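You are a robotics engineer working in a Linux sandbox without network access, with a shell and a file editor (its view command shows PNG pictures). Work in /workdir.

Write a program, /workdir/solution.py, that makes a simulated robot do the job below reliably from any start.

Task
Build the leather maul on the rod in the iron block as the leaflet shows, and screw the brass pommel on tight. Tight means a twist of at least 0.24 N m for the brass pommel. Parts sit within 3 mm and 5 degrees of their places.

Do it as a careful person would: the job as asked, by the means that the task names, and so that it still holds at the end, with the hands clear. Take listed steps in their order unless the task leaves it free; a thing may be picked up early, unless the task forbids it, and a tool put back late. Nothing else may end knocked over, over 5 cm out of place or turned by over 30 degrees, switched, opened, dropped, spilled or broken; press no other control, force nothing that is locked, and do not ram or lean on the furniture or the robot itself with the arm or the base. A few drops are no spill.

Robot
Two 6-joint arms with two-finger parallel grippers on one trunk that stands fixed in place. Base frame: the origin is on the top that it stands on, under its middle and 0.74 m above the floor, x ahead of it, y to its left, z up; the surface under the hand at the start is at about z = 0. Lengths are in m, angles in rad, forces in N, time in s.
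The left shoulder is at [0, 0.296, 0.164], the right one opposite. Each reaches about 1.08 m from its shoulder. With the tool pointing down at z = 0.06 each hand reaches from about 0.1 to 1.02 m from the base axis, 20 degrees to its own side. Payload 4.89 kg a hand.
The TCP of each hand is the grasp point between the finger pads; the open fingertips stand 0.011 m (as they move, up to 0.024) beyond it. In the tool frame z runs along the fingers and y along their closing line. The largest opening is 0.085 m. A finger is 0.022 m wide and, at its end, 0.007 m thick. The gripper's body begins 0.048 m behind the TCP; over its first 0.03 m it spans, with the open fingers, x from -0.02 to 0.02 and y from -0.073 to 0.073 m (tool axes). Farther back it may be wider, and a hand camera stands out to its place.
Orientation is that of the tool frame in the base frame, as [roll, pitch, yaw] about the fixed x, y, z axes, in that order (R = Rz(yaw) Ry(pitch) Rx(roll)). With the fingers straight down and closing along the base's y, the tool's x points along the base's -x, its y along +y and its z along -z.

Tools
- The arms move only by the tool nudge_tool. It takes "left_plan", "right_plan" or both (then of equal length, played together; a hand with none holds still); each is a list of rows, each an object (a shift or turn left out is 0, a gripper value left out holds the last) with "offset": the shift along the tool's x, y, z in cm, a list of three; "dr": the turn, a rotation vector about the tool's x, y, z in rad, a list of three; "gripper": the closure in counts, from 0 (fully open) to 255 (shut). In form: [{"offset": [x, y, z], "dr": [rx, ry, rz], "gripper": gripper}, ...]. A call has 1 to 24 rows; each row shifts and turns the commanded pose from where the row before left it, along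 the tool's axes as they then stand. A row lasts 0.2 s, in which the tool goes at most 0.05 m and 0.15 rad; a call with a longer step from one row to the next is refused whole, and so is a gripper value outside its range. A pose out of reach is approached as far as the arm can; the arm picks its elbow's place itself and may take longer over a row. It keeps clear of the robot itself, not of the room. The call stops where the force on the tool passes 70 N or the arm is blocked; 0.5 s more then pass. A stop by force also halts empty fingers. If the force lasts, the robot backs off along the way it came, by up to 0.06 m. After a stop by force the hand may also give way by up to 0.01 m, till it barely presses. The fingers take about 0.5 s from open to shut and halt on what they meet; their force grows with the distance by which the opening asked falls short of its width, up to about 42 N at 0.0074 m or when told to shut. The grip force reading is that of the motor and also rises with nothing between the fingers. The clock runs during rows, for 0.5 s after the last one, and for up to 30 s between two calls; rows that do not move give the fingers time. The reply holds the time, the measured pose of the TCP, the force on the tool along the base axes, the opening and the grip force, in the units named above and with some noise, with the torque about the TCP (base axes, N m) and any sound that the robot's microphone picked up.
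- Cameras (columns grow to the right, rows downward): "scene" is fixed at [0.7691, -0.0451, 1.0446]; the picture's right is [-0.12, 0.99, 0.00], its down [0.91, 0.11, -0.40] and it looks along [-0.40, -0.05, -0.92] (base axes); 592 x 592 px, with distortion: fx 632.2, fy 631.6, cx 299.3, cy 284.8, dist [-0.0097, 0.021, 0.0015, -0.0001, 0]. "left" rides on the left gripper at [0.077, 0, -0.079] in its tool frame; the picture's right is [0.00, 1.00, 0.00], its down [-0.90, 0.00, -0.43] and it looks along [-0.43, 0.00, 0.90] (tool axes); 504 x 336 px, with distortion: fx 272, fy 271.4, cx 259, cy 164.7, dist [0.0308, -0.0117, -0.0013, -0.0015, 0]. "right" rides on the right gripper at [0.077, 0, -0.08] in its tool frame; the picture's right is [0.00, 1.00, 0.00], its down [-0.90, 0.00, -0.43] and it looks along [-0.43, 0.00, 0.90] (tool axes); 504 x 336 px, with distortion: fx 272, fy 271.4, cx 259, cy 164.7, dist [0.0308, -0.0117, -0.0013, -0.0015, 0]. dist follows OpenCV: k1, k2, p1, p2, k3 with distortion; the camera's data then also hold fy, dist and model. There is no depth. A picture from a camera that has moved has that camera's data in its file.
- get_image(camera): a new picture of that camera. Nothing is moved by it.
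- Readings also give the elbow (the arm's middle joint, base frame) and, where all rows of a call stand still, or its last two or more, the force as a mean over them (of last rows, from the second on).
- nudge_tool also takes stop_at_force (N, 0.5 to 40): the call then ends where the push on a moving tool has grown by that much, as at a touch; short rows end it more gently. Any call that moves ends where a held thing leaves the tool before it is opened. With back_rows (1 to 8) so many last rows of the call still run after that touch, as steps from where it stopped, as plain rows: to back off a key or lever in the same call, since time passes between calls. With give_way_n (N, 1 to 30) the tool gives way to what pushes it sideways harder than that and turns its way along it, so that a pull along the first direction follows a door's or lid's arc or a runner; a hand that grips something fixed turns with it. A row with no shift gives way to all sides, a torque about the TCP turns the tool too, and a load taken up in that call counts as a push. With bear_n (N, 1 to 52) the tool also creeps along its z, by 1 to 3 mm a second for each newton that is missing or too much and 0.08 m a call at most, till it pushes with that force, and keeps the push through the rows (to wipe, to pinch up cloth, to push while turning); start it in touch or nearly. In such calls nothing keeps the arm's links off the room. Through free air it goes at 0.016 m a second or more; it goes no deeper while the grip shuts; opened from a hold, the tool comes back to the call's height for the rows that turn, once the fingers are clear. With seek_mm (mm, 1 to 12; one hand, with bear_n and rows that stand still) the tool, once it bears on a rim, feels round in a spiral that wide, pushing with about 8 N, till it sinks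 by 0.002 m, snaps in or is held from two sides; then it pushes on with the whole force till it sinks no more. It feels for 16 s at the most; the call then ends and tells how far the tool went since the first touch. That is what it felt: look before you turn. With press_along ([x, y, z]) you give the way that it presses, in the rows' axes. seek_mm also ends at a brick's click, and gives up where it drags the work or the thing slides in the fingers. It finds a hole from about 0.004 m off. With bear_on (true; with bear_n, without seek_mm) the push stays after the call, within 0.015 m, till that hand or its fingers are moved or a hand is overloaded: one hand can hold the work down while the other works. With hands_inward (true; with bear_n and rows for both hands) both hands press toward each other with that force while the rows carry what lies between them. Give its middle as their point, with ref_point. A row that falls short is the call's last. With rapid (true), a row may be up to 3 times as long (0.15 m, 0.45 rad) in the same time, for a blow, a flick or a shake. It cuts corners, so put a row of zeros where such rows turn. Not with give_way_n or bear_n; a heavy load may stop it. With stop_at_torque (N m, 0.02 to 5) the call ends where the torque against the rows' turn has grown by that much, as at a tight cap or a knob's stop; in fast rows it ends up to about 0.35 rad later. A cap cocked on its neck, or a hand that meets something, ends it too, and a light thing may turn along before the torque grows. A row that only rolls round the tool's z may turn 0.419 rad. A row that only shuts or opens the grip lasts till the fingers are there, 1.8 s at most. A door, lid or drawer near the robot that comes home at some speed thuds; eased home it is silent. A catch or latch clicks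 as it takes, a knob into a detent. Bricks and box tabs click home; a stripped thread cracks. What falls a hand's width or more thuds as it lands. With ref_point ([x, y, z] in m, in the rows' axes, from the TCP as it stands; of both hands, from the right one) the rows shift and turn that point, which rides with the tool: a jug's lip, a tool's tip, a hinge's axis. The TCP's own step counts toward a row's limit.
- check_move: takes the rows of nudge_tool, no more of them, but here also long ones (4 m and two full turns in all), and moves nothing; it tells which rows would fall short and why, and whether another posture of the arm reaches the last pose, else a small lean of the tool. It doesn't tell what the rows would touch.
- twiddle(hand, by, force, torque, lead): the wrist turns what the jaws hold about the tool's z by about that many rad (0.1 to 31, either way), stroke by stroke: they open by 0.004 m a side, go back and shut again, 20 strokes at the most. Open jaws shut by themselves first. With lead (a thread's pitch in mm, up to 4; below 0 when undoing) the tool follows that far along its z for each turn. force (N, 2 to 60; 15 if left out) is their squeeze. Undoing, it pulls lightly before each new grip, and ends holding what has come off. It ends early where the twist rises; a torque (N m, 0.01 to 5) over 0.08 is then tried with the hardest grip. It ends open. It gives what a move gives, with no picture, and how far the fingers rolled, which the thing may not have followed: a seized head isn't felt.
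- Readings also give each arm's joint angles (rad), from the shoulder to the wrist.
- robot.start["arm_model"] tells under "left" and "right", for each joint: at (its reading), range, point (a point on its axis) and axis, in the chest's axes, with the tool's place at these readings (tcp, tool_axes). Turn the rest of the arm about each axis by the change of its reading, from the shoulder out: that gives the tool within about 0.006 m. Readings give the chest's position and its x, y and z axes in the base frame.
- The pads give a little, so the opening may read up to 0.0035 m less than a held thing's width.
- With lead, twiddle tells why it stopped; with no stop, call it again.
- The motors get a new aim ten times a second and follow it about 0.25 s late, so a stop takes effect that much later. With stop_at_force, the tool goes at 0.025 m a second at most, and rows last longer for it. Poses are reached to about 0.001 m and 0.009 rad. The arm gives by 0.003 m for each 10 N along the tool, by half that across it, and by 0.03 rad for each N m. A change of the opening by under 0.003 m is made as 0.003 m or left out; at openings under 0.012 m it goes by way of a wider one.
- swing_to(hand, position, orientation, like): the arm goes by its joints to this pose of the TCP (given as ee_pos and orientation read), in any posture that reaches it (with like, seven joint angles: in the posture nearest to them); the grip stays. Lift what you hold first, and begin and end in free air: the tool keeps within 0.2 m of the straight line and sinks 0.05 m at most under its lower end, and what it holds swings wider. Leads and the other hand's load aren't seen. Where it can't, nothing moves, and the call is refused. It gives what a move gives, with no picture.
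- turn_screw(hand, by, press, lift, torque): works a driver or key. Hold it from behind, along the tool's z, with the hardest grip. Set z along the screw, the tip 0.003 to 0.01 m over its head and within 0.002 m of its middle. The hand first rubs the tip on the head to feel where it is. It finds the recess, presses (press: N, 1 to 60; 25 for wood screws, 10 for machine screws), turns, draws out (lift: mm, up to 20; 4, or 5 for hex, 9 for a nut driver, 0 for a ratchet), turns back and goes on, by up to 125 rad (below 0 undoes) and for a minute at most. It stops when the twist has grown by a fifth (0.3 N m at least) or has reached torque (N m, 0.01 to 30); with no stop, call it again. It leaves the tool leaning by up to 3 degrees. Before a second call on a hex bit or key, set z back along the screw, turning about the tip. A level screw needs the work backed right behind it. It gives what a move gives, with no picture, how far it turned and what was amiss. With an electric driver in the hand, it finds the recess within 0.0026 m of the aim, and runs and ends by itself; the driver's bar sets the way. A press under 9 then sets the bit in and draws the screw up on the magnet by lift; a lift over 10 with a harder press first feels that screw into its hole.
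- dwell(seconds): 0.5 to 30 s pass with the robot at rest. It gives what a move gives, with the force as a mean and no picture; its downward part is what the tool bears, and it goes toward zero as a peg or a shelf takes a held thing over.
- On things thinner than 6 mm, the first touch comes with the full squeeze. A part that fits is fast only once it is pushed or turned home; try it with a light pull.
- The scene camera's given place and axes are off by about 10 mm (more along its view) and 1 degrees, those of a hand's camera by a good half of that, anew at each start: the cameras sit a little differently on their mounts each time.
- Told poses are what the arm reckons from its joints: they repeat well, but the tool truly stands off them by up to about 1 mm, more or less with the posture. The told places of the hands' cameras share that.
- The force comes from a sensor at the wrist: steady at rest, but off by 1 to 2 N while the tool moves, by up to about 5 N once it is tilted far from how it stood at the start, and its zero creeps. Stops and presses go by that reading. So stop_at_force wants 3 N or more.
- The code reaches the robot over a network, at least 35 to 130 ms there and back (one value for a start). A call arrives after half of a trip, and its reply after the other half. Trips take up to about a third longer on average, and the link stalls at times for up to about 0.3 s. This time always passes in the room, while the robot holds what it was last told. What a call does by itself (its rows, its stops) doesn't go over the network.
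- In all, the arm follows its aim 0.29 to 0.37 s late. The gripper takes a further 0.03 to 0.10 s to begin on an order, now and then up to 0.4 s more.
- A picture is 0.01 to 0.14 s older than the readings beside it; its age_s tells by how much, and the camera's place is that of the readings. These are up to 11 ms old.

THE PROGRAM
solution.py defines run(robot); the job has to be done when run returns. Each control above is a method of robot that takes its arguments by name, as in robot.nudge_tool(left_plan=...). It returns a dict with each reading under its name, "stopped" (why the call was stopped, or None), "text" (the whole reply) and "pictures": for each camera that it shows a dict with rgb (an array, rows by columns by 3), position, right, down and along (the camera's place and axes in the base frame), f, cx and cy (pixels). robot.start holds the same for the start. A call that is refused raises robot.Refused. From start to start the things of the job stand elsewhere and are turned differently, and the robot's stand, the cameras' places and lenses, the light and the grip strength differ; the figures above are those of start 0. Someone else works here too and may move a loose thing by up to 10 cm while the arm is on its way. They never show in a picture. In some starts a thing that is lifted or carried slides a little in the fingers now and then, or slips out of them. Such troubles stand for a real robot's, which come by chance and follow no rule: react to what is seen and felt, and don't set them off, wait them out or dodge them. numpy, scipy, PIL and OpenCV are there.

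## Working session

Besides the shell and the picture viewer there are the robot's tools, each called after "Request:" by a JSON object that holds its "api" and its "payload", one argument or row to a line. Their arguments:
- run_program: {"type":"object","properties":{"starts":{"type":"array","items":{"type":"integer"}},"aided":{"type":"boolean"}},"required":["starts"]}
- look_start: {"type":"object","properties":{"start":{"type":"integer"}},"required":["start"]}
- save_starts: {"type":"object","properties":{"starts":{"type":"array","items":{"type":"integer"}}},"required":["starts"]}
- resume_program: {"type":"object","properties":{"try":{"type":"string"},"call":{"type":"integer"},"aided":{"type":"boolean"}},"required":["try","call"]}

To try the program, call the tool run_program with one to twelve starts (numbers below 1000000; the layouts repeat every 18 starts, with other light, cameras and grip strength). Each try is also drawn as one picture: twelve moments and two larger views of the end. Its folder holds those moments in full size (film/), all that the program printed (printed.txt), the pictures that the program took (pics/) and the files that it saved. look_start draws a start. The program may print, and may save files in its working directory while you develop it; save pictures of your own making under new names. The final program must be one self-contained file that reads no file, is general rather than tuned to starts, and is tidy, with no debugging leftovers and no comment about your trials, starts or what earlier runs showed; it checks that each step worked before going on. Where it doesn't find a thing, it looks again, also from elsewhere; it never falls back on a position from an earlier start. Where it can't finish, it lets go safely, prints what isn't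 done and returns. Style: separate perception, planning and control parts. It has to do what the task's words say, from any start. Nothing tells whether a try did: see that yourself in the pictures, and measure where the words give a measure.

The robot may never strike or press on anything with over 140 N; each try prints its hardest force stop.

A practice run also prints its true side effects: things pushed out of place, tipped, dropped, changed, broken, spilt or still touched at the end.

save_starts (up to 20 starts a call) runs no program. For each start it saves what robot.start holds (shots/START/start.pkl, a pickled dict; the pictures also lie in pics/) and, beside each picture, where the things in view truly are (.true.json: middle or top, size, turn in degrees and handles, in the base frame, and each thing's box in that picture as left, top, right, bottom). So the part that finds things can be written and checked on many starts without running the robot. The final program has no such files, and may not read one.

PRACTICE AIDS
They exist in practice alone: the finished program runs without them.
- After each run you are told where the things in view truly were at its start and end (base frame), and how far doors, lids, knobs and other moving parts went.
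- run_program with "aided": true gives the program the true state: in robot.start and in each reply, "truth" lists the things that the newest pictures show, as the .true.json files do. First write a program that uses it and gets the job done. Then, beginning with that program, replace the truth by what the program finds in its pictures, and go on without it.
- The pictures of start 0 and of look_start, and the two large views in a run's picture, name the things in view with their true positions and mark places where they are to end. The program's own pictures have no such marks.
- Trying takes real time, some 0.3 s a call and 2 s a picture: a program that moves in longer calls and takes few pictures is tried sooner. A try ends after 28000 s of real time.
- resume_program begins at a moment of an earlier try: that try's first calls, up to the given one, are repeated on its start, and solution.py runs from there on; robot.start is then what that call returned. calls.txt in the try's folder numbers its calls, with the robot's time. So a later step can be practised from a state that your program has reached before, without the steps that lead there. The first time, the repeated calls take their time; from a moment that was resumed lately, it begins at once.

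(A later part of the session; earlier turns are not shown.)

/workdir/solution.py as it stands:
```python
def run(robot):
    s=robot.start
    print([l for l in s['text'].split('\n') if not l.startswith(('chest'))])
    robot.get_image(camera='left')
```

View /workdir/tmp/a.png

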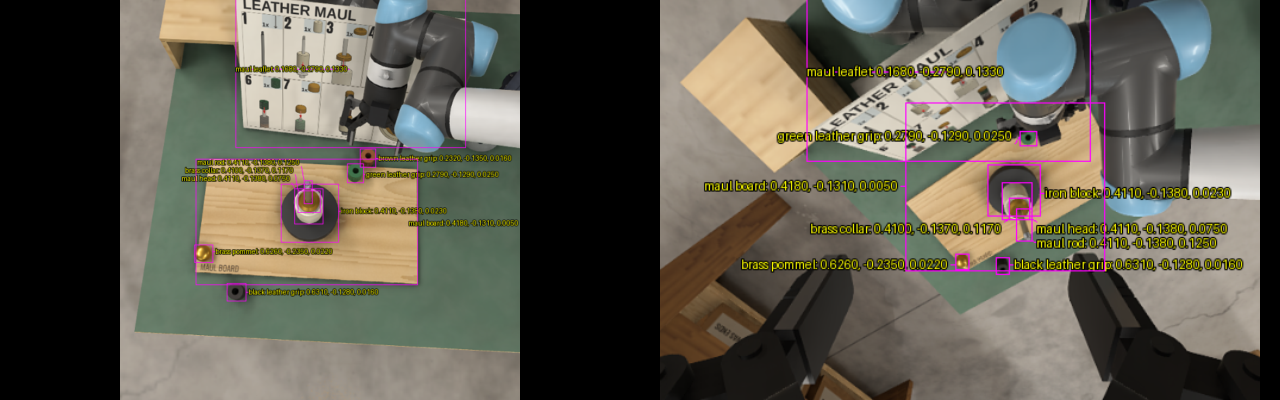

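```bash
cd /workdir && cat mk.sh && ./mk.sh && wc -l src/*.py solution.py && cat src/a_base.py
```

```text
#!/bin/bash
cd /workdir; cat src/a_base.py src/b_see.py src/b_see2.py src/c_plan.py src/d_arm.py src/e_job.py "$@" > solution.py; python3 -m py_compile solution.py
   249 src/a_base.py
   249 src/b_see.py
   159 src/b_see2.py
   326 src/c_plan.py
   160 src/d_arm.py
   236 src/e_job.py
  1379 solution.py
  2758 total
"""Build the leather maul: thread head, collar and grips on the rod, then screw the pommel on.

The file has four parts: shapes and geometry, perception, planning, control.
Lengths are in metres and angles in radians, in the base frame unless said otherwise.
"""
from copy import copy
from dataclasses import dataclass, field, replace
from itertools import islice

import cv2
import numpy as np
from scipy.spatial.transform import Rotation

# ======================================================================================
# Shapes and geometry
# ======================================================================================

UP = np.array([0.0, 0.0, 1.0])


@dataclass(frozen=True)
class Shape:
    """A turned part. Its profile lists (radius, height over its middle), from the foot up."""
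    name: str
    material: str
    profile: tuple
    band: tuple = None          # the heights between which the pads should touch it
    bores: tuple = (0, 0)       # radius of the hole in its foot and in its top
    reversible: bool = False

    @property
    def radius(self):
        return max(r for r, _ in self.profile)

    @property
    def height(self):
        return self.profile[-1][1] - self.profile[0][1]


HEAD = Shape("maul head", "white", ((0.025, -0.035), (0.028, -0.032), (0.028, 0.032), (0.025, 0.035)),
             band=(-0.01, 0.03), bores=(0.0064, 0.0064), reversible=True)
COLLAR = Shape("brass collar", "brass", ((0.021, -0.007), (0.021, 0.0016), (0.016, 0.007)),
               band=(-0.007, 0.001), bores=(0.0066, 0.0066))
BROWN = Shape("brown grip", "brown", ((0.0159, -0.016), (0.0159, 0.016)),
              band=(-0.008, 0.016), bores=(0.0064, 0.0064), reversible=True)
BLACK = replace(BROWN, name="black grip", material="black")
GREEN = replace(BROWN, name="green grip", material="green")
POMMEL = Shape("brass pommel", "brass", ((0.0162, -0.0125), (0.0167, -0.0114), (0.0169, 0.0035), (0.0146, 0.0081),
                                         (0.0112, 0.0105), (0.0065, 0.0118), (0.001, 0.0125)),
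               band=(-0.0125, 0.002), bores=(0.005, 0))
LEAFLET_ORDER = (HEAD, COLLAR, BROWN, BLACK, GREEN, POMMEL)

BLOCK = Shape("iron block", "black", ((0.0597, -0.0135), (0.0597, 0.0135)))
FLANGE = Shape("flange", None, ((0.025, -0.002), (0.025, 0.002)))
TIP = Shape("threaded tip", None, ((0.0048, -0.007), (0.0048, 0.006), (0.0038, 0.007)))
TRUNK = Shape("robot's trunk", None, ((0.06, -0.6), (0.06, -0.4), (0.06, 0.6)))
SHOULDER = Shape("robot's shoulder", None, ((0.1, -0.125), (0.1, 0.125)))
BOARD_TOP, BLOCK_TOP, FLANGE_TOP, ROD_TOP = 0.009, 0.036, 0.04, 0.232
ROD_RADIUS = 0.006
THREAD_START = 0.2265           # the height of the pommel's foot as it sits on the tip, not yet turned
BOARD_HALF = (0.23, 0.125)
LEAFLET_HALF_WIDTH, LEAFLET_LEAN, LEAFLET_TOP = 0.21, 0.141, 0.265


@dataclass
class Body:
    """A part at a place: its middle, and the direction from its foot to its top."""
    shape: Shape
    centre: np.ndarray
    axis: np.ndarray

    def moved(self, transform):
        return Body(self.shape, apply(transform, self.centre), transform[:3, :3] @ self.axis)

    def reversed(self):
        return Body(self.shape, self.centre, -self.axis)

    def at(self, height):
        return self.centre + height * self.axis

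    def surface(self):
        """Points round all the part's rims."""
        circle = heading(np.arange(24) * np.pi / 12) @ frame(self.axis).T
        return np.vstack([self.at(height) + radius * circle for radius, height in self.shape.profile])

    def gap(self, points):
        """Distance of points from the cylinder round the part."""
        offset = points - self.centre
        height = offset @ self.axis
        radius = np.sqrt(np.maximum(np.sum(offset ** 2, -1) - height ** 2, 0))
        return outside(np.stack([radius - self.shape.radius, np.abs(height) - self.shape.height / 2], -1))


@dataclass
class Room:
    """What is known of the table. The board's and the leaflet's x axes run along their long edges."""
    rod: np.ndarray = None
    board: np.ndarray = None
    leaflet: np.ndarray = None
    loose: dict = field(default_factory=dict)
    threaded: list = field(default_factory=list)
    posts: list = field(default_factory=lambda: [Body(TRUNK, TRUNK.height / 2 * UP, UP)])

    def on_rod(self, shape, foot):
        return Body(shape, self.rod + (foot + shape.height / 2) * UP, UP)

    def seat(self, shape):
        """The part in its final place."""
        below = LEAFLET_ORDER[:LEAFLET_ORDER.index(shape)]
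        return self.on_rod(shape, FLANGE_TOP + sum(s.height for s in below))

    def bare_rod(self):
        """The threaded tip, and what is still to be seen of the rod under it."""
        foot = FLANGE_TOP + sum(shape.height for shape in self.threaded)
        half = (ROD_TOP - TIP.height - foot) / 2
        shank = Shape("rod", None, ((ROD_RADIUS, -half), (ROD_RADIUS, half)))
        return [self.on_rod(TIP, ROD_TOP - TIP.height)] + ([self.on_rod(shank, foot)] if half > 0 else [])

    def stand(self):
        """The block, the rod and what is on it."""
        base = [self.on_rod(BLOCK, BOARD_TOP), self.on_rod(FLANGE, BLOCK_TOP)]
        return base + self.bare_rod() + [self.seat(shape) for shape in self.threaded]

    def ground(self, spots):
        """The height of what a part would rest on at these spots."""
        on_board = np.all(np.abs(apply(np.linalg.inv(self.board), spots)[..., :2]) < BOARD_HALF, -1)
        on_block = np.linalg.norm((spots - self.rod)[..., :2], axis=-1) < BLOCK.radius
        return np.where(on_block, BLOCK_TOP, on_board * BOARD_TOP)

    def floor_gap(self, points):
        """Distance of points from the table, the board and the block."""
        board = outside(np.abs(apply(np.linalg.inv(self.board), points)) - [*BOARD_HALF, BOARD_TOP])
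        return np.min([points[..., 2], board, self.on_rod(BLOCK, BOARD_TOP + 0.001).gap(points)], axis=0)

    def leaflet_gap(self, points):
        """Distance of points from the leaflet, taken as a solid wedge."""
        along, back, up = np.moveaxis(apply(np.linalg.inv(self.leaflet), points), -1, 0)
        length = np.hypot(LEAFLET_LEAN, LEAFLET_TOP)
        front = (up * LEAFLET_LEAN - back * LEAFLET_TOP) / length
        slope = (up * LEAFLET_TOP + back * LEAFLET_LEAN) / length
        face = np.maximum(front, back - LEAFLET_LEAN * 1.2)
        return outside(np.stack([np.abs(along) - LEAFLET_HALF_WIDTH, face, slope - length], -1))

    def standing_gap(self, points, without=None):
        """Distance of points from all that stands on the table, and from the low space behind leaflet and robot."""
        bodies = self.stand() + [b for shape, b in self.loose.items() if shape.name != without]
        _, back, up = np.moveaxis(apply(np.linalg.inv(self.leaflet), points), -1, 0)
        hidden = outside(np.stack([np.minimum(0.08 - back, points[..., 0] + 0.1), up - 0.17], -1))
        return np.min([self.leaflet_gap(points), hidden] + [b.gap(points) for b in bodies], axis=0)


def outside(excess):
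    """Signed distance from a box, given by how much a point exceeds each of its bounds."""
    return np.linalg.norm(np.maximum(excess, 0), axis=-1) + np.minimum(excess.max(-1), 0)


def unit(v):
    return v / np.maximum(np.linalg.norm(v, axis=-1, keepdims=True), 1e-12)


def heading(angle):
    """The level unit vector at this angle from the x axis."""
    return np.stack([np.cos(angle), np.sin(angle), np.zeros_like(angle)], -1)


def frame(axis, square_to=UP):
    """Axes whose z is the given axis and whose y is also square to the other vector, where that tells."""
    y = np.cross(square_to, axis)
    y = unit(y if np.linalg.norm(y) > 1e-3 else np.cross(axis, np.roll(square_to, 1)))
    return np.column_stack([np.cross(y, axis), y, axis])


def angle_between(a, b):
    return np.arccos(np.clip(np.sum(a * b, -1), -1.0, 1.0))


def wrap(angle):
    return (angle + np.pi) % (2 * np.pi) - np.pi


def rotation(vector):
    return Rotation.from_rotvec(vector).as_matrix()


def pose(axes, position):
    """One 4 x 4 transform, or a stack of them."""
    out = np.zeros(np.broadcast_shapes(np.shape(axes)[:-2], np.shape(position)[:-1]) + (4, 4))
    out[..., :3, :3], out[..., :3, 3], out[..., 3, 3] = axes, position, 1.0
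    return out


def apply(transform, points):
    return points @ transform[:3, :3].T + transform[:3, 3]


def shifted(transform, offset):
    return pose(transform[..., :3, :3], transform[..., :3, 3] + offset)


def straight(start, end, step=0.03, turn=0.12):
    """Poses along the straight way from start to end, without the start."""
    spin = Rotation.from_matrix(start[:3, :3].T @ end[:3, :3]).as_rotvec()
    shift = end[:3, 3] - start[:3, 3]
    count = max(1, int(np.ceil(max(np.linalg.norm(shift) / step, np.linalg.norm(spin) / turn))))
    share = np.arange(1, count + 1)[:, None] / count
    return pose(start[:3, :3] @ rotation(share * spin), start[:3, 3] + share * shift)


def tool_axes(azimuth, lean):
    """Tool axes with the fingers down, then leaned towards the azimuth, which lowers the camera."""
    azimuth, lean = np.broadcast_arrays(np.asarray(azimuth, float), np.asarray(lean, float))
    ahead, sin, cos = heading(azimuth), np.sin(lean)[..., None], np.cos(lean)[..., None]
    x, z = -cos * ahead - sin * UP, sin * ahead - cos * UP
    return np.stack([x, np.cross(z, x), z], -1)


FINGER_HALF_WIDTH, FINGER_THICKNESS = 0.011, 0.007
FULL_OPENING = 0.085
CAMERA = np.array([0.077, 0.0, -0.079])


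def fingertip(opening):
    """How far the fingertips stand beyond the TCP: they swing on links of 57 mm."""
    return 0.024 - 0.057 + np.sqrt(0.057 ** 2 - (opening / 2 - 0.0055) ** 2)


def lattice(xs, ys, zs):
    return np.array([(x, y, z) for x in xs for y in ys for z in zs])


def hand_spheres(opening):
    """Middles and radii of spheres that cover the gripper and its camera, in the tool frame."""
    tip, gap, back = fingertip(opening), opening / 2, opening / 2 + FINGER_THICKNESS
    links = np.vstack([lattice([0], [-y, y], [z]) for y, z in ((gap / 2 + 0.034, -0.045), (0.054, -0.07))])
    groups = (
        (lattice([-FINGER_HALF_WIDTH, 0, FINGER_HALF_WIDTH], [-back, -gap, gap, back], [tip, tip - 0.013]), 0.0),
        (lattice([0], [-gap - 0.009, gap + 0.009], [tip - 0.024]), 0.012),
        (lattice([0], [-gap - 0.013, gap + 0.013], [tip - 0.042]), 0.016),
        (links, 0.022),
        (lattice([0], [-0.02, 0, 0.02], [-0.069, -0.09]), 0.022),
        (np.array([[0.081, 0, -0.1], [0.055, 0, -0.11]]), 0.022),
        (lattice([-0.043], [-0.008, 0.008], [-0.093, -0.11]), 0.014),
    )
    return np.vstack([p for p, _ in groups]), np.concatenate([[r] * len(p) for p, r in groups])


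def carried(tools, points):
    """Where points of the tool frame are, for each of several tool poses."""
    return points @ np.swapaxes(tools[..., :3, :3], -1, -2) + tools[..., None, :3, 3]
```

```bash
cd /workdir && cat src/b_see.py
```

```text
# ======================================================================================
# Perception
# ======================================================================================

# Colours as (log red/green, log blue/green, log brightness) under white light: mean and spread.
COLOURS = (
    ("mat", (-0.19, -0.14, -0.35), (0.035, 0.04, 0.35)),
    ("wood", (0.165, -0.31, -0.05), (0.03, 0.05, 0.25)),
    ("wood", (0.19, -0.37, -0.6), (0.04, 0.07, 0.3)),
    ("white", (0.02, -0.08, 0.15), (0.035, 0.05, 0.25)),
    ("white", (0.06, -0.17, -0.15), (0.035, 0.05, 0.25)),
    ("black", (0.01, -0.02, -1.3), (0.05, 0.07, 0.45)),
    ("black", (0.08, -0.15, -2.0), (0.08, 0.12, 0.45)),
    ("brown", (0.47, -0.48, -1.1), (0.08, 0.12, 0.6)),
    ("green", (-0.51, -0.42, -0.9), (0.12, 0.13, 0.7)),
    ("brass", (0.24, -0.97, -0.7), (0.13, 0.22, 0.6)),
    ("brass", (0.12, -0.6, 0.1), (0.06, 0.14, 0.25)),
)


def log_colours(rgb):
    red, green, blue = np.moveaxis(np.log(cv2.GaussianBlur(rgb.astype(np.float32), (0, 0), 0.8) + 4), -1, 0)
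    return np.dstack([red - green, blue - green, green])


def light_of(rgb):
    """A camera's colour cast and exposure: the shift at which it shows most of both mat and wood."""
    colours = log_colours(rgb)[::2, ::2].reshape(-1, 3)
    counts = np.histogram2d(*colours[:, :2].T, bins=200, range=[[-1, 1], [-1, 1]])[0]
    counts = cv2.GaussianBlur(counts, (0, 0), 1.5)
    mat, wood = np.array(COLOURS[0][1]), np.array(COLOURS[1][1])
    casts = lattice(*[np.arange(-0.25, 0.25, 0.01)] * 2, [0])
    shown = [counts[tuple((100 * (casts + c)[:, :2] + 100).astype(int).T)] for c in (mat, wood)]
    cast = casts[np.argmax(shown[0] * shown[1] * np.exp(-np.sum((casts / 0.12) ** 2, 1)))]
    likeness = np.linalg.norm((colours - cast - mat)[:, :2], axis=1)
    return np.median(colours[likeness <= likeness.min() + 0.04], axis=0) - mat - [0, 0, 0.05]


def material_maps(rgb, light):
    """For each material, how likely each pixel is to show it."""
    colours, maps = log_colours(rgb) - light.astype(np.float32), {}
    for name, mean, spread in COLOURS:
        distance = np.sum(((colours - np.float32(mean)) / np.float32(spread)) ** 2, -1)
        maps[name] = maps.get(name, 0) + (1 + distance / 8) ** -5.5 / np.float32(np.prod(spread))
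    total = sum(maps.values()) + 0.5
    maps["table"] = maps["mat"] + maps["wood"]
    return {name: density / total for name, density in maps.items()}


class View:
    """A picture with its camera, the materials that it shows, and what of it the fingers hide."""

    def __init__(self, picture, light=None, mount=np.eye(4), tool=None, opening=None):
        axes = np.column_stack([picture["right"], picture["down"], picture["along"]])
        self.camera = pose(Rotation.from_matrix(axes).as_matrix(), picture["position"]) @ mount
        self.focus = np.array([picture["f"], picture.get("fy", picture["f"])])
        self.middle = np.array([picture["cx"], picture["cy"]])
        self.distortion = picture.get("dist", np.zeros(5))
        self.image = cv2.GaussianBlur(picture["rgb"].astype(np.float32), (0, 0), 0.6)
        self.light = light_of(picture["rgb"]) if light is None else light
        self.maps = material_maps(picture["rgb"], self.light)
        self.clear = np.zeros(self.image.shape[:2], np.float32)
        self.clear[2:-2, 2:-2] = 1
        if opening is not None:
            points, radii = hand_spheres(opening)
            for point, radius in zip(apply(tool, points), radii):
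                depth = (point - self.eye) @ self.camera[:3, 2]
                if depth > 0.02:
                    size = int(self.focus[0] * max(radius, 0.007) / depth)
                    cv2.circle(self.clear, self.project(point).astype(int).tolist(), size, 0, -1)

    @property
    def eye(self):
        return self.camera[:3, 3]

    def project(self, points):
        local = (points - self.eye) @ self.camera[:3, :3]
        x, y = np.moveaxis(np.clip(local[..., :2] / np.maximum(local[..., 2:], 1e-4), -1.6, 1.6), -1, 0)
        k1, k2, p1, p2, k3 = self.distortion
        r2 = x * x + y * y
        gain = 1 + r2 * (k1 + r2 * (k2 + r2 * k3)) + 2 * (p1 * y + p2 * x)
        return np.stack([x * gain + p2 * r2, y * gain + p1 * r2], -1) * self.focus + self.middle

    def without(self, things):
        """This view, less what known things cover. Each thing is given by points on its outline."""
        view = copy(self)
        view.clear = self.clear.copy()
        for points in things:
            ahead = points[(points - self.eye) @ self.camera[:3, 2] > 0.01]
            if len(ahead) > 2:
                cv2.fillConvexPoly(view.clear, cv2.convexHull(self.project(ahead).round().astype(np.int32)), 0)
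        return view


def sample(layer, pixels):
    """Values of a picture at a table of pixels, zero outside of it."""
    return cv2.remap(layer, pixels.astype(np.float32), None, cv2.INTER_LINEAR)


@dataclass
class Edges:
    """Points on a thing's visible edges, each with the direction across the edge and the line of sight."""
    points: np.ndarray
    normals: np.ndarray
    outer: np.ndarray           # whether the point is on the outline
    material: str


def edges_from(points, tangents, outer, centre, eye, material):
    normals = unit(np.cross(tangents, points - eye))
    normals *= np.where(np.sum(normals * (points - centre), -1, keepdims=True) < 0, -1, 1)
    return Edges(points, normals, outer, material)


def body_edges(body, eye):
    """Outline, creases and bores of a part, as seen from the eye."""
    axes, profile = frame(body.axis), np.array(body.shape.profile)
    x, y, z = (eye - body.centre) @ axes
    distance, bearing = np.hypot(x, y), np.arctan2(y, x)
    slopes = np.diff(profile, axis=0)
    faces = np.vstack([[0, -1], unit(slopes[:, ::-1] * [1, -1]), [0, 1]])
    spacing, found = max(body.shape.radius / 8, 0.001), []

    def ring(radius, height, keep, outer):
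        turns = bearing + np.linspace(0, 2 * np.pi, int(2 * np.pi * radius / spacing) + 6, endpoint=False)
        toward = np.column_stack([distance * np.cos(turns - bearing) - radius, np.full(len(turns), z - height)])
        chosen = keep(toward)
        found.append((radius * heading(turns[chosen]) + height * UP, heading(turns[chosen] + np.pi / 2), outer))

    for (radius, height), below, above in zip(profile, faces, faces[1:]):
        ring(radius, height, lambda toward: (toward @ below > 0) != (toward @ above > 0), True)
        if below @ above < 0.85:
            ring(radius, height, lambda toward: np.minimum(unit(toward) @ below, unit(toward) @ above) > 0.15, False)
    for radius, end in zip(body.shape.bores, (0, -1)):
        if radius:
            ring(radius, profile[end, 1], lambda toward: unit(toward) @ faces[end] > 0.3, False)
    for start, slope, face in zip(profile, slopes, faces[1:]):
        grazing = (start[0] - face[1] * (z - start[1]) / face[0]) / max(distance, 1e-6)
        count = int(np.linalg.norm(slope) / spacing) + 1
        line = start + (np.arange(count)[:, None] + 0.5) / count * slope
        for turn in bearing + np.arccos(grazing) * np.array([-1, 1]) if abs(grazing) < 1 else ():
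            plane = np.array([heading(turn), UP])
            found.append((line @ plane, np.tile(slope @ plane, (count, 1)), True))
    points, tangents = (np.vstack([f[k] for f in found]) @ axes.T for k in (0, 1))
    outer = np.concatenate([np.full(len(f[0]), f[2]) for f in found])
    return edges_from(points + body.centre, tangents, outer, body.centre, eye, body.shape.material)


def panel_edges(corners, eye, material):
    """Outline of a flat four-cornered thing."""
    sides = np.roll(corners, -1, axis=0) - corners
    points = (corners[:, None] + np.linspace(0.03, 0.97, 30)[:, None] * sides[:, None]).reshape(-1, 3)
    return edges_from(points, np.repeat(sides, 30, axis=0), np.ones(len(points), bool), corners.mean(0), eye, material)


def search_edges(view, edges, reach):
    """Look across each edge in the picture. Returns by how many pixels it is off, and how plain it is."""
    pixels = view.project(edges.points)
    across = unit(view.project(edges.points + 1e-4 * edges.normals) - pixels)
    steps = np.arange(-np.ceil(1.5 * reach) - 3, np.ceil(1.5 * reach) + 3.1, 0.5)
    lines = pixels[:, None] + steps[:, None] * across[:, None]
    colours, clear = sample(view.image, lines), sample(view.clear, lines)
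    change = np.linalg.norm(colours[:, 7:-5] - colours[:, 5:-7], axis=-1)
    strength = change / np.sqrt(colours[:, 6:-6].mean(-1) + 10)
    plain = strength / (strength + 0.5) * (np.minimum(clear[:, 12:], clear[:, :-12]) > 0.99)
    if edges.material:
        inside = sample(view.maps[edges.material], lines)
        leaving = np.clip(inside[:, 1:-11] - inside[:, 11:-1], 0, 1)
        plain *= np.where(edges.outer[:, None], leaving + (1 - leaving) * 0.3 / reach, 0.7 / reach)
    peak = (change[:, 1:-1] >= change[:, :-2]) & (change[:, 1:-1] > change[:, 2:])
    best = np.argmax(peak * plain[:, 1:-1] * np.exp(-0.5 * (steps[7:-7] / reach) ** 2), axis=1)
    rows = np.arange(len(best))
    before, at, after = (change[rows, best + k] for k in range(3))
    offsets = steps[7:-7][best] + 0.25 * np.clip((after - before) / (2 * at - before - after + 1e-6), -1, 1)
    return offsets, peak[rows, best] * plain[rows, best + 1], clear[:, len(steps) // 2] > 0.99


def small_move(change, centre):
    """The transform that shifts by the first three values and turns round the centre by the last three."""
    turn = rotation(change[3:])
    return pose(turn, centre + change[:3] - turn @ centre)


@dataclass
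class Fit:
    transform: np.ndarray       # moves the thing to where the pictures show it
    mount: np.ndarray           # corrects the camera
    support: float              # mean plainness of the edges that agree
    evidence: float             # edges that agree, less those that are missing


def fit_edges(edges_at, centre, views, freedom, reaches, mount_freedom=None):
    """Move a thing, and if asked the camera on its mount, until its edges lie on those in the pictures.

    edges_at(transform, eye) lists its edges. The freedoms are the spreads of three shifts and three turns.
    """
    spread = np.maximum(np.concatenate([freedom, np.zeros(6) if mount_freedom is None else mount_freedom]), 1e-7)
    state, cameras = np.zeros(12), [view.camera for view in views]
    for reach in (*reaches, None):
        transform, mount = small_move(state[:6], centre), small_move(state[6:], np.zeros(3))
        found = []
        for view, camera in zip(views, cameras):
            view.camera = camera @ mount
            for edges in edges_at(transform, view.eye):
                sight = edges.points - view.eye
                local = edges.normals @ view.camera[:3, :3]
                moved = view.project(edges.points + 1e-4 * edges.normals) - view.project(edges.points)
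                slopes = np.hstack([edges.normals, np.cross(edges.points - centre - state[:3], edges.normals),
                                    -local, np.cross(local, sight @ view.camera[:3, :3])])
                found.append((slopes * np.linalg.norm(moved, axis=1, keepdims=True) * 1e4,
                              *search_edges(view, edges, reach or 1.0)))
            view.camera = camera
        slopes, offsets, plain, seen = (np.concatenate(column) for column in zip(*found))
        if reach is None:
            agreement = (plain * np.exp(-0.5 * (offsets / 0.7) ** 2))[seen]
            return Fit(transform, mount, agreement.sum() / max(seen.sum(), 20), np.sum(agreement - 0.2))
        normal, pull = np.diag(spread ** -2), -state * spread ** -2
        step = np.zeros(12)
        for _ in range(3):
            weights = plain / (1 + ((offsets - slopes @ step) / (0.5 * reach)) ** 2) ** 2 / (0.5 * reach) ** 2
            step = np.linalg.solve(normal + slopes.T * weights @ slopes, pull + slopes.T * weights @ offsets)
        state += step


def fit_bodies(bodies, views, freedom, reaches, **options):
    def edges_at(transform, eye):
        return [body_edges(body.moved(transform), eye) for body in bodies]

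    return fit_edges(edges_at, bodies[0].centre, views, freedom, reaches, **options)


def shares(views, points, *materials):
    """For each row of points, what share of them shows each of the materials."""
    shown, seen = 0, 0.1
    for view in views:
        pixels = view.project(points)
        clear = sample(view.clear, pixels)
        shown += np.array([(clear * sample(view.maps[material], pixels)).mean(1) for material in materials])
        seen += clear.mean(1)
    return shown / seen


def contrast(views, inner, inner_material, outer, outer_material):
    """For each row of points, how well the inner ones show the one material and the outer ones the other."""
    right, wrong = shares(views, inner, inner_material, outer_material)
    stray, around = shares(views, outer, inner_material, outer_material)
    return (right - wrong + around - stray) / 2
```

```bash
cd /workdir && cat src/b_see2.py
```

```text
def table_grid(centre, half, spacing):
    steps = np.arange(-half, half + 1e-9, spacing)
    return lattice(centre[0] + steps, centre[1] + steps, [0.0])


def find_block(view):
    """Where the picture shows a dark disc with wood round it, or None."""
    circle = heading(np.arange(16) * np.pi / 8)
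    spots = table_grid([0.55, 0.0], 0.6, 0.008)
    disc = np.vstack([r * circle + BLOCK_TOP * UP for r in (0.038, 0.053)])
    rim = np.vstack([r * circle + BOARD_TOP * UP for r in (0.08, 0.1)])
    scores = contrast([view], spots[:, None] + disc, "black", spots[:, None] + rim, "wood")
    return spots[np.argmax(scores)] if scores.max() > 0.55 else None


def calibrate(views, room):
    """Find the rod, and the camera's true place on its mount, from pictures of the stand. None if they disagree."""
    rod, correction = room.rod, np.eye(4)
    for count, reaches in ((1, (10, 8, 6, 4, 2)), (None, (4, 3, 2, 1.5, 1, 1))):
        bodies = replace(room, rod=rod).stand()[:count]
        fit = fit_bodies(bodies, views, [0.01, 0.01, 0, 0, 0, 0], reaches, mount_freedom=[0.007] * 3 + [0.012] * 3)
        rod, correction = apply(fit.transform, rod), correction @ fit.mount
        for view in views:
            view.camera = view.camera @ fit.mount
    return (rod, correction) if fit.support > 0.2 else None


def fit_panel(views, places, corners, material):
    """Of these rough places of a flat thing, the one where its outline fits best, made exact. None if none fits."""
    def fitted(place):
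        def edges_at(transform, eye):
            return [panel_edges(apply(transform @ place, corners), eye, material)]

        fit = fit_edges(edges_at, place[:3, 3], views, [0.02, 0.02, 0, 0, 0, 0.1], (12, 10, 8, 6, 4, 2, 1.5))
        return fit.support, fit.transform @ place

    support, place = max(map(fitted, places), key=lambda pair: pair[0])
    return place if support > 0.2 else None


BOARD_CORNERS = np.array([[1, 1, 0], [1, -1, 0], [-1, -1, 0], [-1, 1, 0]]) * [*BOARD_HALF, 0] + BOARD_TOP * UP
LEAFLET_CORNERS = (np.array([[1, 0, 0], [-1, 0, 0], [-1, 1, 1], [1, 1, 1]])
                   * [LEAFLET_HALF_WIDTH, LEAFLET_LEAN, LEAFLET_TOP])


def placements(spots, yaws):
    return pose(rotation(yaws[:, None] * UP), spots[:, None]).reshape(-1, 4, 4)


def find_board(views, rod):
    places = placements(table_grid(rod, 0.03, 0.015), np.radians(np.arange(0, 180, 3)))
    outline = panel_edges(BOARD_CORNERS, UP, None).points[::4]
    inside, around = (carried(places, outline * [scale, scale, 1]) for scale in (0.9, 1.12))
    return fit_panel(views, [places[np.argmax(contrast(views, inside, "wood", around, "mat"))]], BOARD_CORNERS, "wood")


def find_leaflet(views, rod):
    """The leaflet's place: a white, leaning sheet that faces the stand, with its foot on the mat."""
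    backs = rotation(np.radians(np.arange(0, 360, 6))[:, None] * UP)
    feet = lattice(np.arange(-0.3, 0.31, 0.03), np.arange(0.1, 0.35, 0.015), [0.0])
    places = pose(backs[:, None], rod + feet @ np.swapaxes(backs, 1, 2)).reshape(-1, 4, 4)
    top = np.array([0.0, LEAFLET_LEAN, LEAFLET_TOP])
    along = lattice(np.linspace(-0.19, 0.19, 8), [0], [0])
    face = np.vstack([along + 0.05 * top, along + 0.4 * top])
    front = np.vstack([along - [0, 0.012, 0], lattice([-0.235, 0.235], [-0.01, 0.02], [0])])
    scores = contrast(views, carried(places, face), "white", carried(places, front), "mat")
    best_by_side = [side[np.argmax(scores[side])] for side in np.split(np.arange(len(places)), 10)]
    return fit_panel(views, places[best_by_side], LEAFLET_CORNERS, "white")


def for_part(views, room, shape):
    """The views, less the fixed things that could hide this part or be taken for it."""
    fixed = [body.surface() for body in room.posts + room.stand()
             if body.shape is not BLOCK or shape.material == BLOCK.material]
    sheets = [panel_edges(apply(room.leaflet, LEAFLET_CORNERS * scale), UP, None).points for scale in (1, [1, 1.4, 0])]
    return [view.without(fixed + sheets) for view in views]


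def colour_match(views, room, shape, axis, spots):
    """The part's middles when it rests on these spots, and how well the colours agree with each."""
    upright = abs(axis[2])
    rest = upright * shape.height / 2 + np.sqrt(1 - upright ** 2) * shape.radius
    centres = spots + (room.ground(spots) + rest)[:, None] * UP
    circle = heading(np.arange(8) * np.pi / 4)
    inside = np.vstack([0.8 * shape.radius * circle + h * shape.height * UP for h in (-0.35, 0.35)]) @ frame(axis).T
    around = (shape.radius + shape.height / 2 + 0.008) * circle
    return centres, contrast(views, centres[:, None] + inside, shape.material, centres[:, None] + around, "table")


def fit_part(views, body, turns=(0.25, 0.25, 0.25)):
    """The part moved onto its edges in the views, and that fit. It may turn this far round the three axes."""
    size = np.mean([view.focus[0] * body.shape.radius / np.linalg.norm(body.centre - view.eye) for view in views])
    fit = fit_bodies([body], views, [0.006, 0.006, 0.006, *turns], (*np.geomspace(max(size / 4, 2), 1, 6), 1))
    return body.moved(fit.transform), fit


def coloured(views, body):
    """Whether the views show the part's own colour where it is."""
    core = body.centre + 0.6 * (body.surface() - body.centre)
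    return shares(views, core[None], body.shape.material)[0, 0] > 0.4


def resting(room, body):
    """How credible a place is: near 1 if the part touches what is under it, near 0 if it floats or is sunk."""
    rims = body.surface()
    return np.exp(-((rims[:, 2] - room.ground(rims)).min() / 0.005) ** 2)


def pose_part(views, room, shape, spot):
    """How the part rests near this spot: on an end, on its side, or tipped over the board's edge."""
    ends = [UP] if shape.reversible else [UP, -UP]
    sides = heading(np.radians(np.arange(0, 180 * len(ends), 30)))
    tips = unit(UP + 0.35 * np.vstack([room.board[:3, :2].T, -room.board[:3, :2].T]))
    found = []
    for axes, turns, trust in ((ends, (0, 0, 0), 1.0), (sides, (0, 0, 0.3), 1.0), (tips, (0.25, 0.25, 0.25), 0.85)):
        for axis in axes:
            centres, scores = colour_match(views, room, shape, axis, table_grid(spot, 0.018, 0.003))
            body, fit = fit_part(views, Body(shape, centres[np.argmax(scores)], axis), turns)
            found.append((trust * resting(room, body) * fit.evidence, body, fit.support))
    _, body, support = max(found, key=lambda entry: entry[0])
    return (body.reversed() if shape.reversible and body.axis[2] < 0 else body), support * resting(room, body)


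def likely_spots(views, room, shape, centre, half):
    """Up to three separate spots within that range whose colours could be the part's, the best first."""
    spots = table_grid(centre, half, 0.01)
    scores, found = colour_match(views, room, shape, UP, spots)[1], []
    while scores.max() > 0.3 and len(found) < 3:
        found.append(spots[np.argmax(scores)])
        scores[np.linalg.norm(spots - found[-1], axis=1) < 0.045] = 0
    return found


def find_part(views, room, shape, centre, half):
    """The part, if the views show it within that range of the centre."""
    views = for_part(views, room, shape)
    twins = [s for s in LEAFLET_ORDER if s.material == shape.material and s not in (shape, *room.threaded)]
    best, needed = None, 0.25
    for spot in likely_spots(views, room, shape, centre, half):
        body, support = pose_part(views, room, shape, spot)
        rivals = (pose_part(views, room, twin, spot)[1] for twin in twins)
        if support > needed and coloured(views, body) and all(rival < support for rival in rivals):
            best, needed = body, support
    return best


def find_parts(views, room):
    """All parts that the views show off the rod."""
    found = (find_part(views, room, shape, room.rod, 0.5) for shape in LEAFLET_ORDER if shape not in room.threaded)
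    return {body.shape: body for body in found if body is not None}


def shows(view, body, within):
    """Whether the view shows the part, by colour and edges, no farther than that to the side of where it should be."""
    found, fit = fit_part([view], body, turns=(0, 0, 0))
    aside = np.linalg.norm(np.cross(found.centre - body.centre, unit(body.centre - view.eye)))
    return coloured([view], body) and fit.support > 0.25 and aside < within
```

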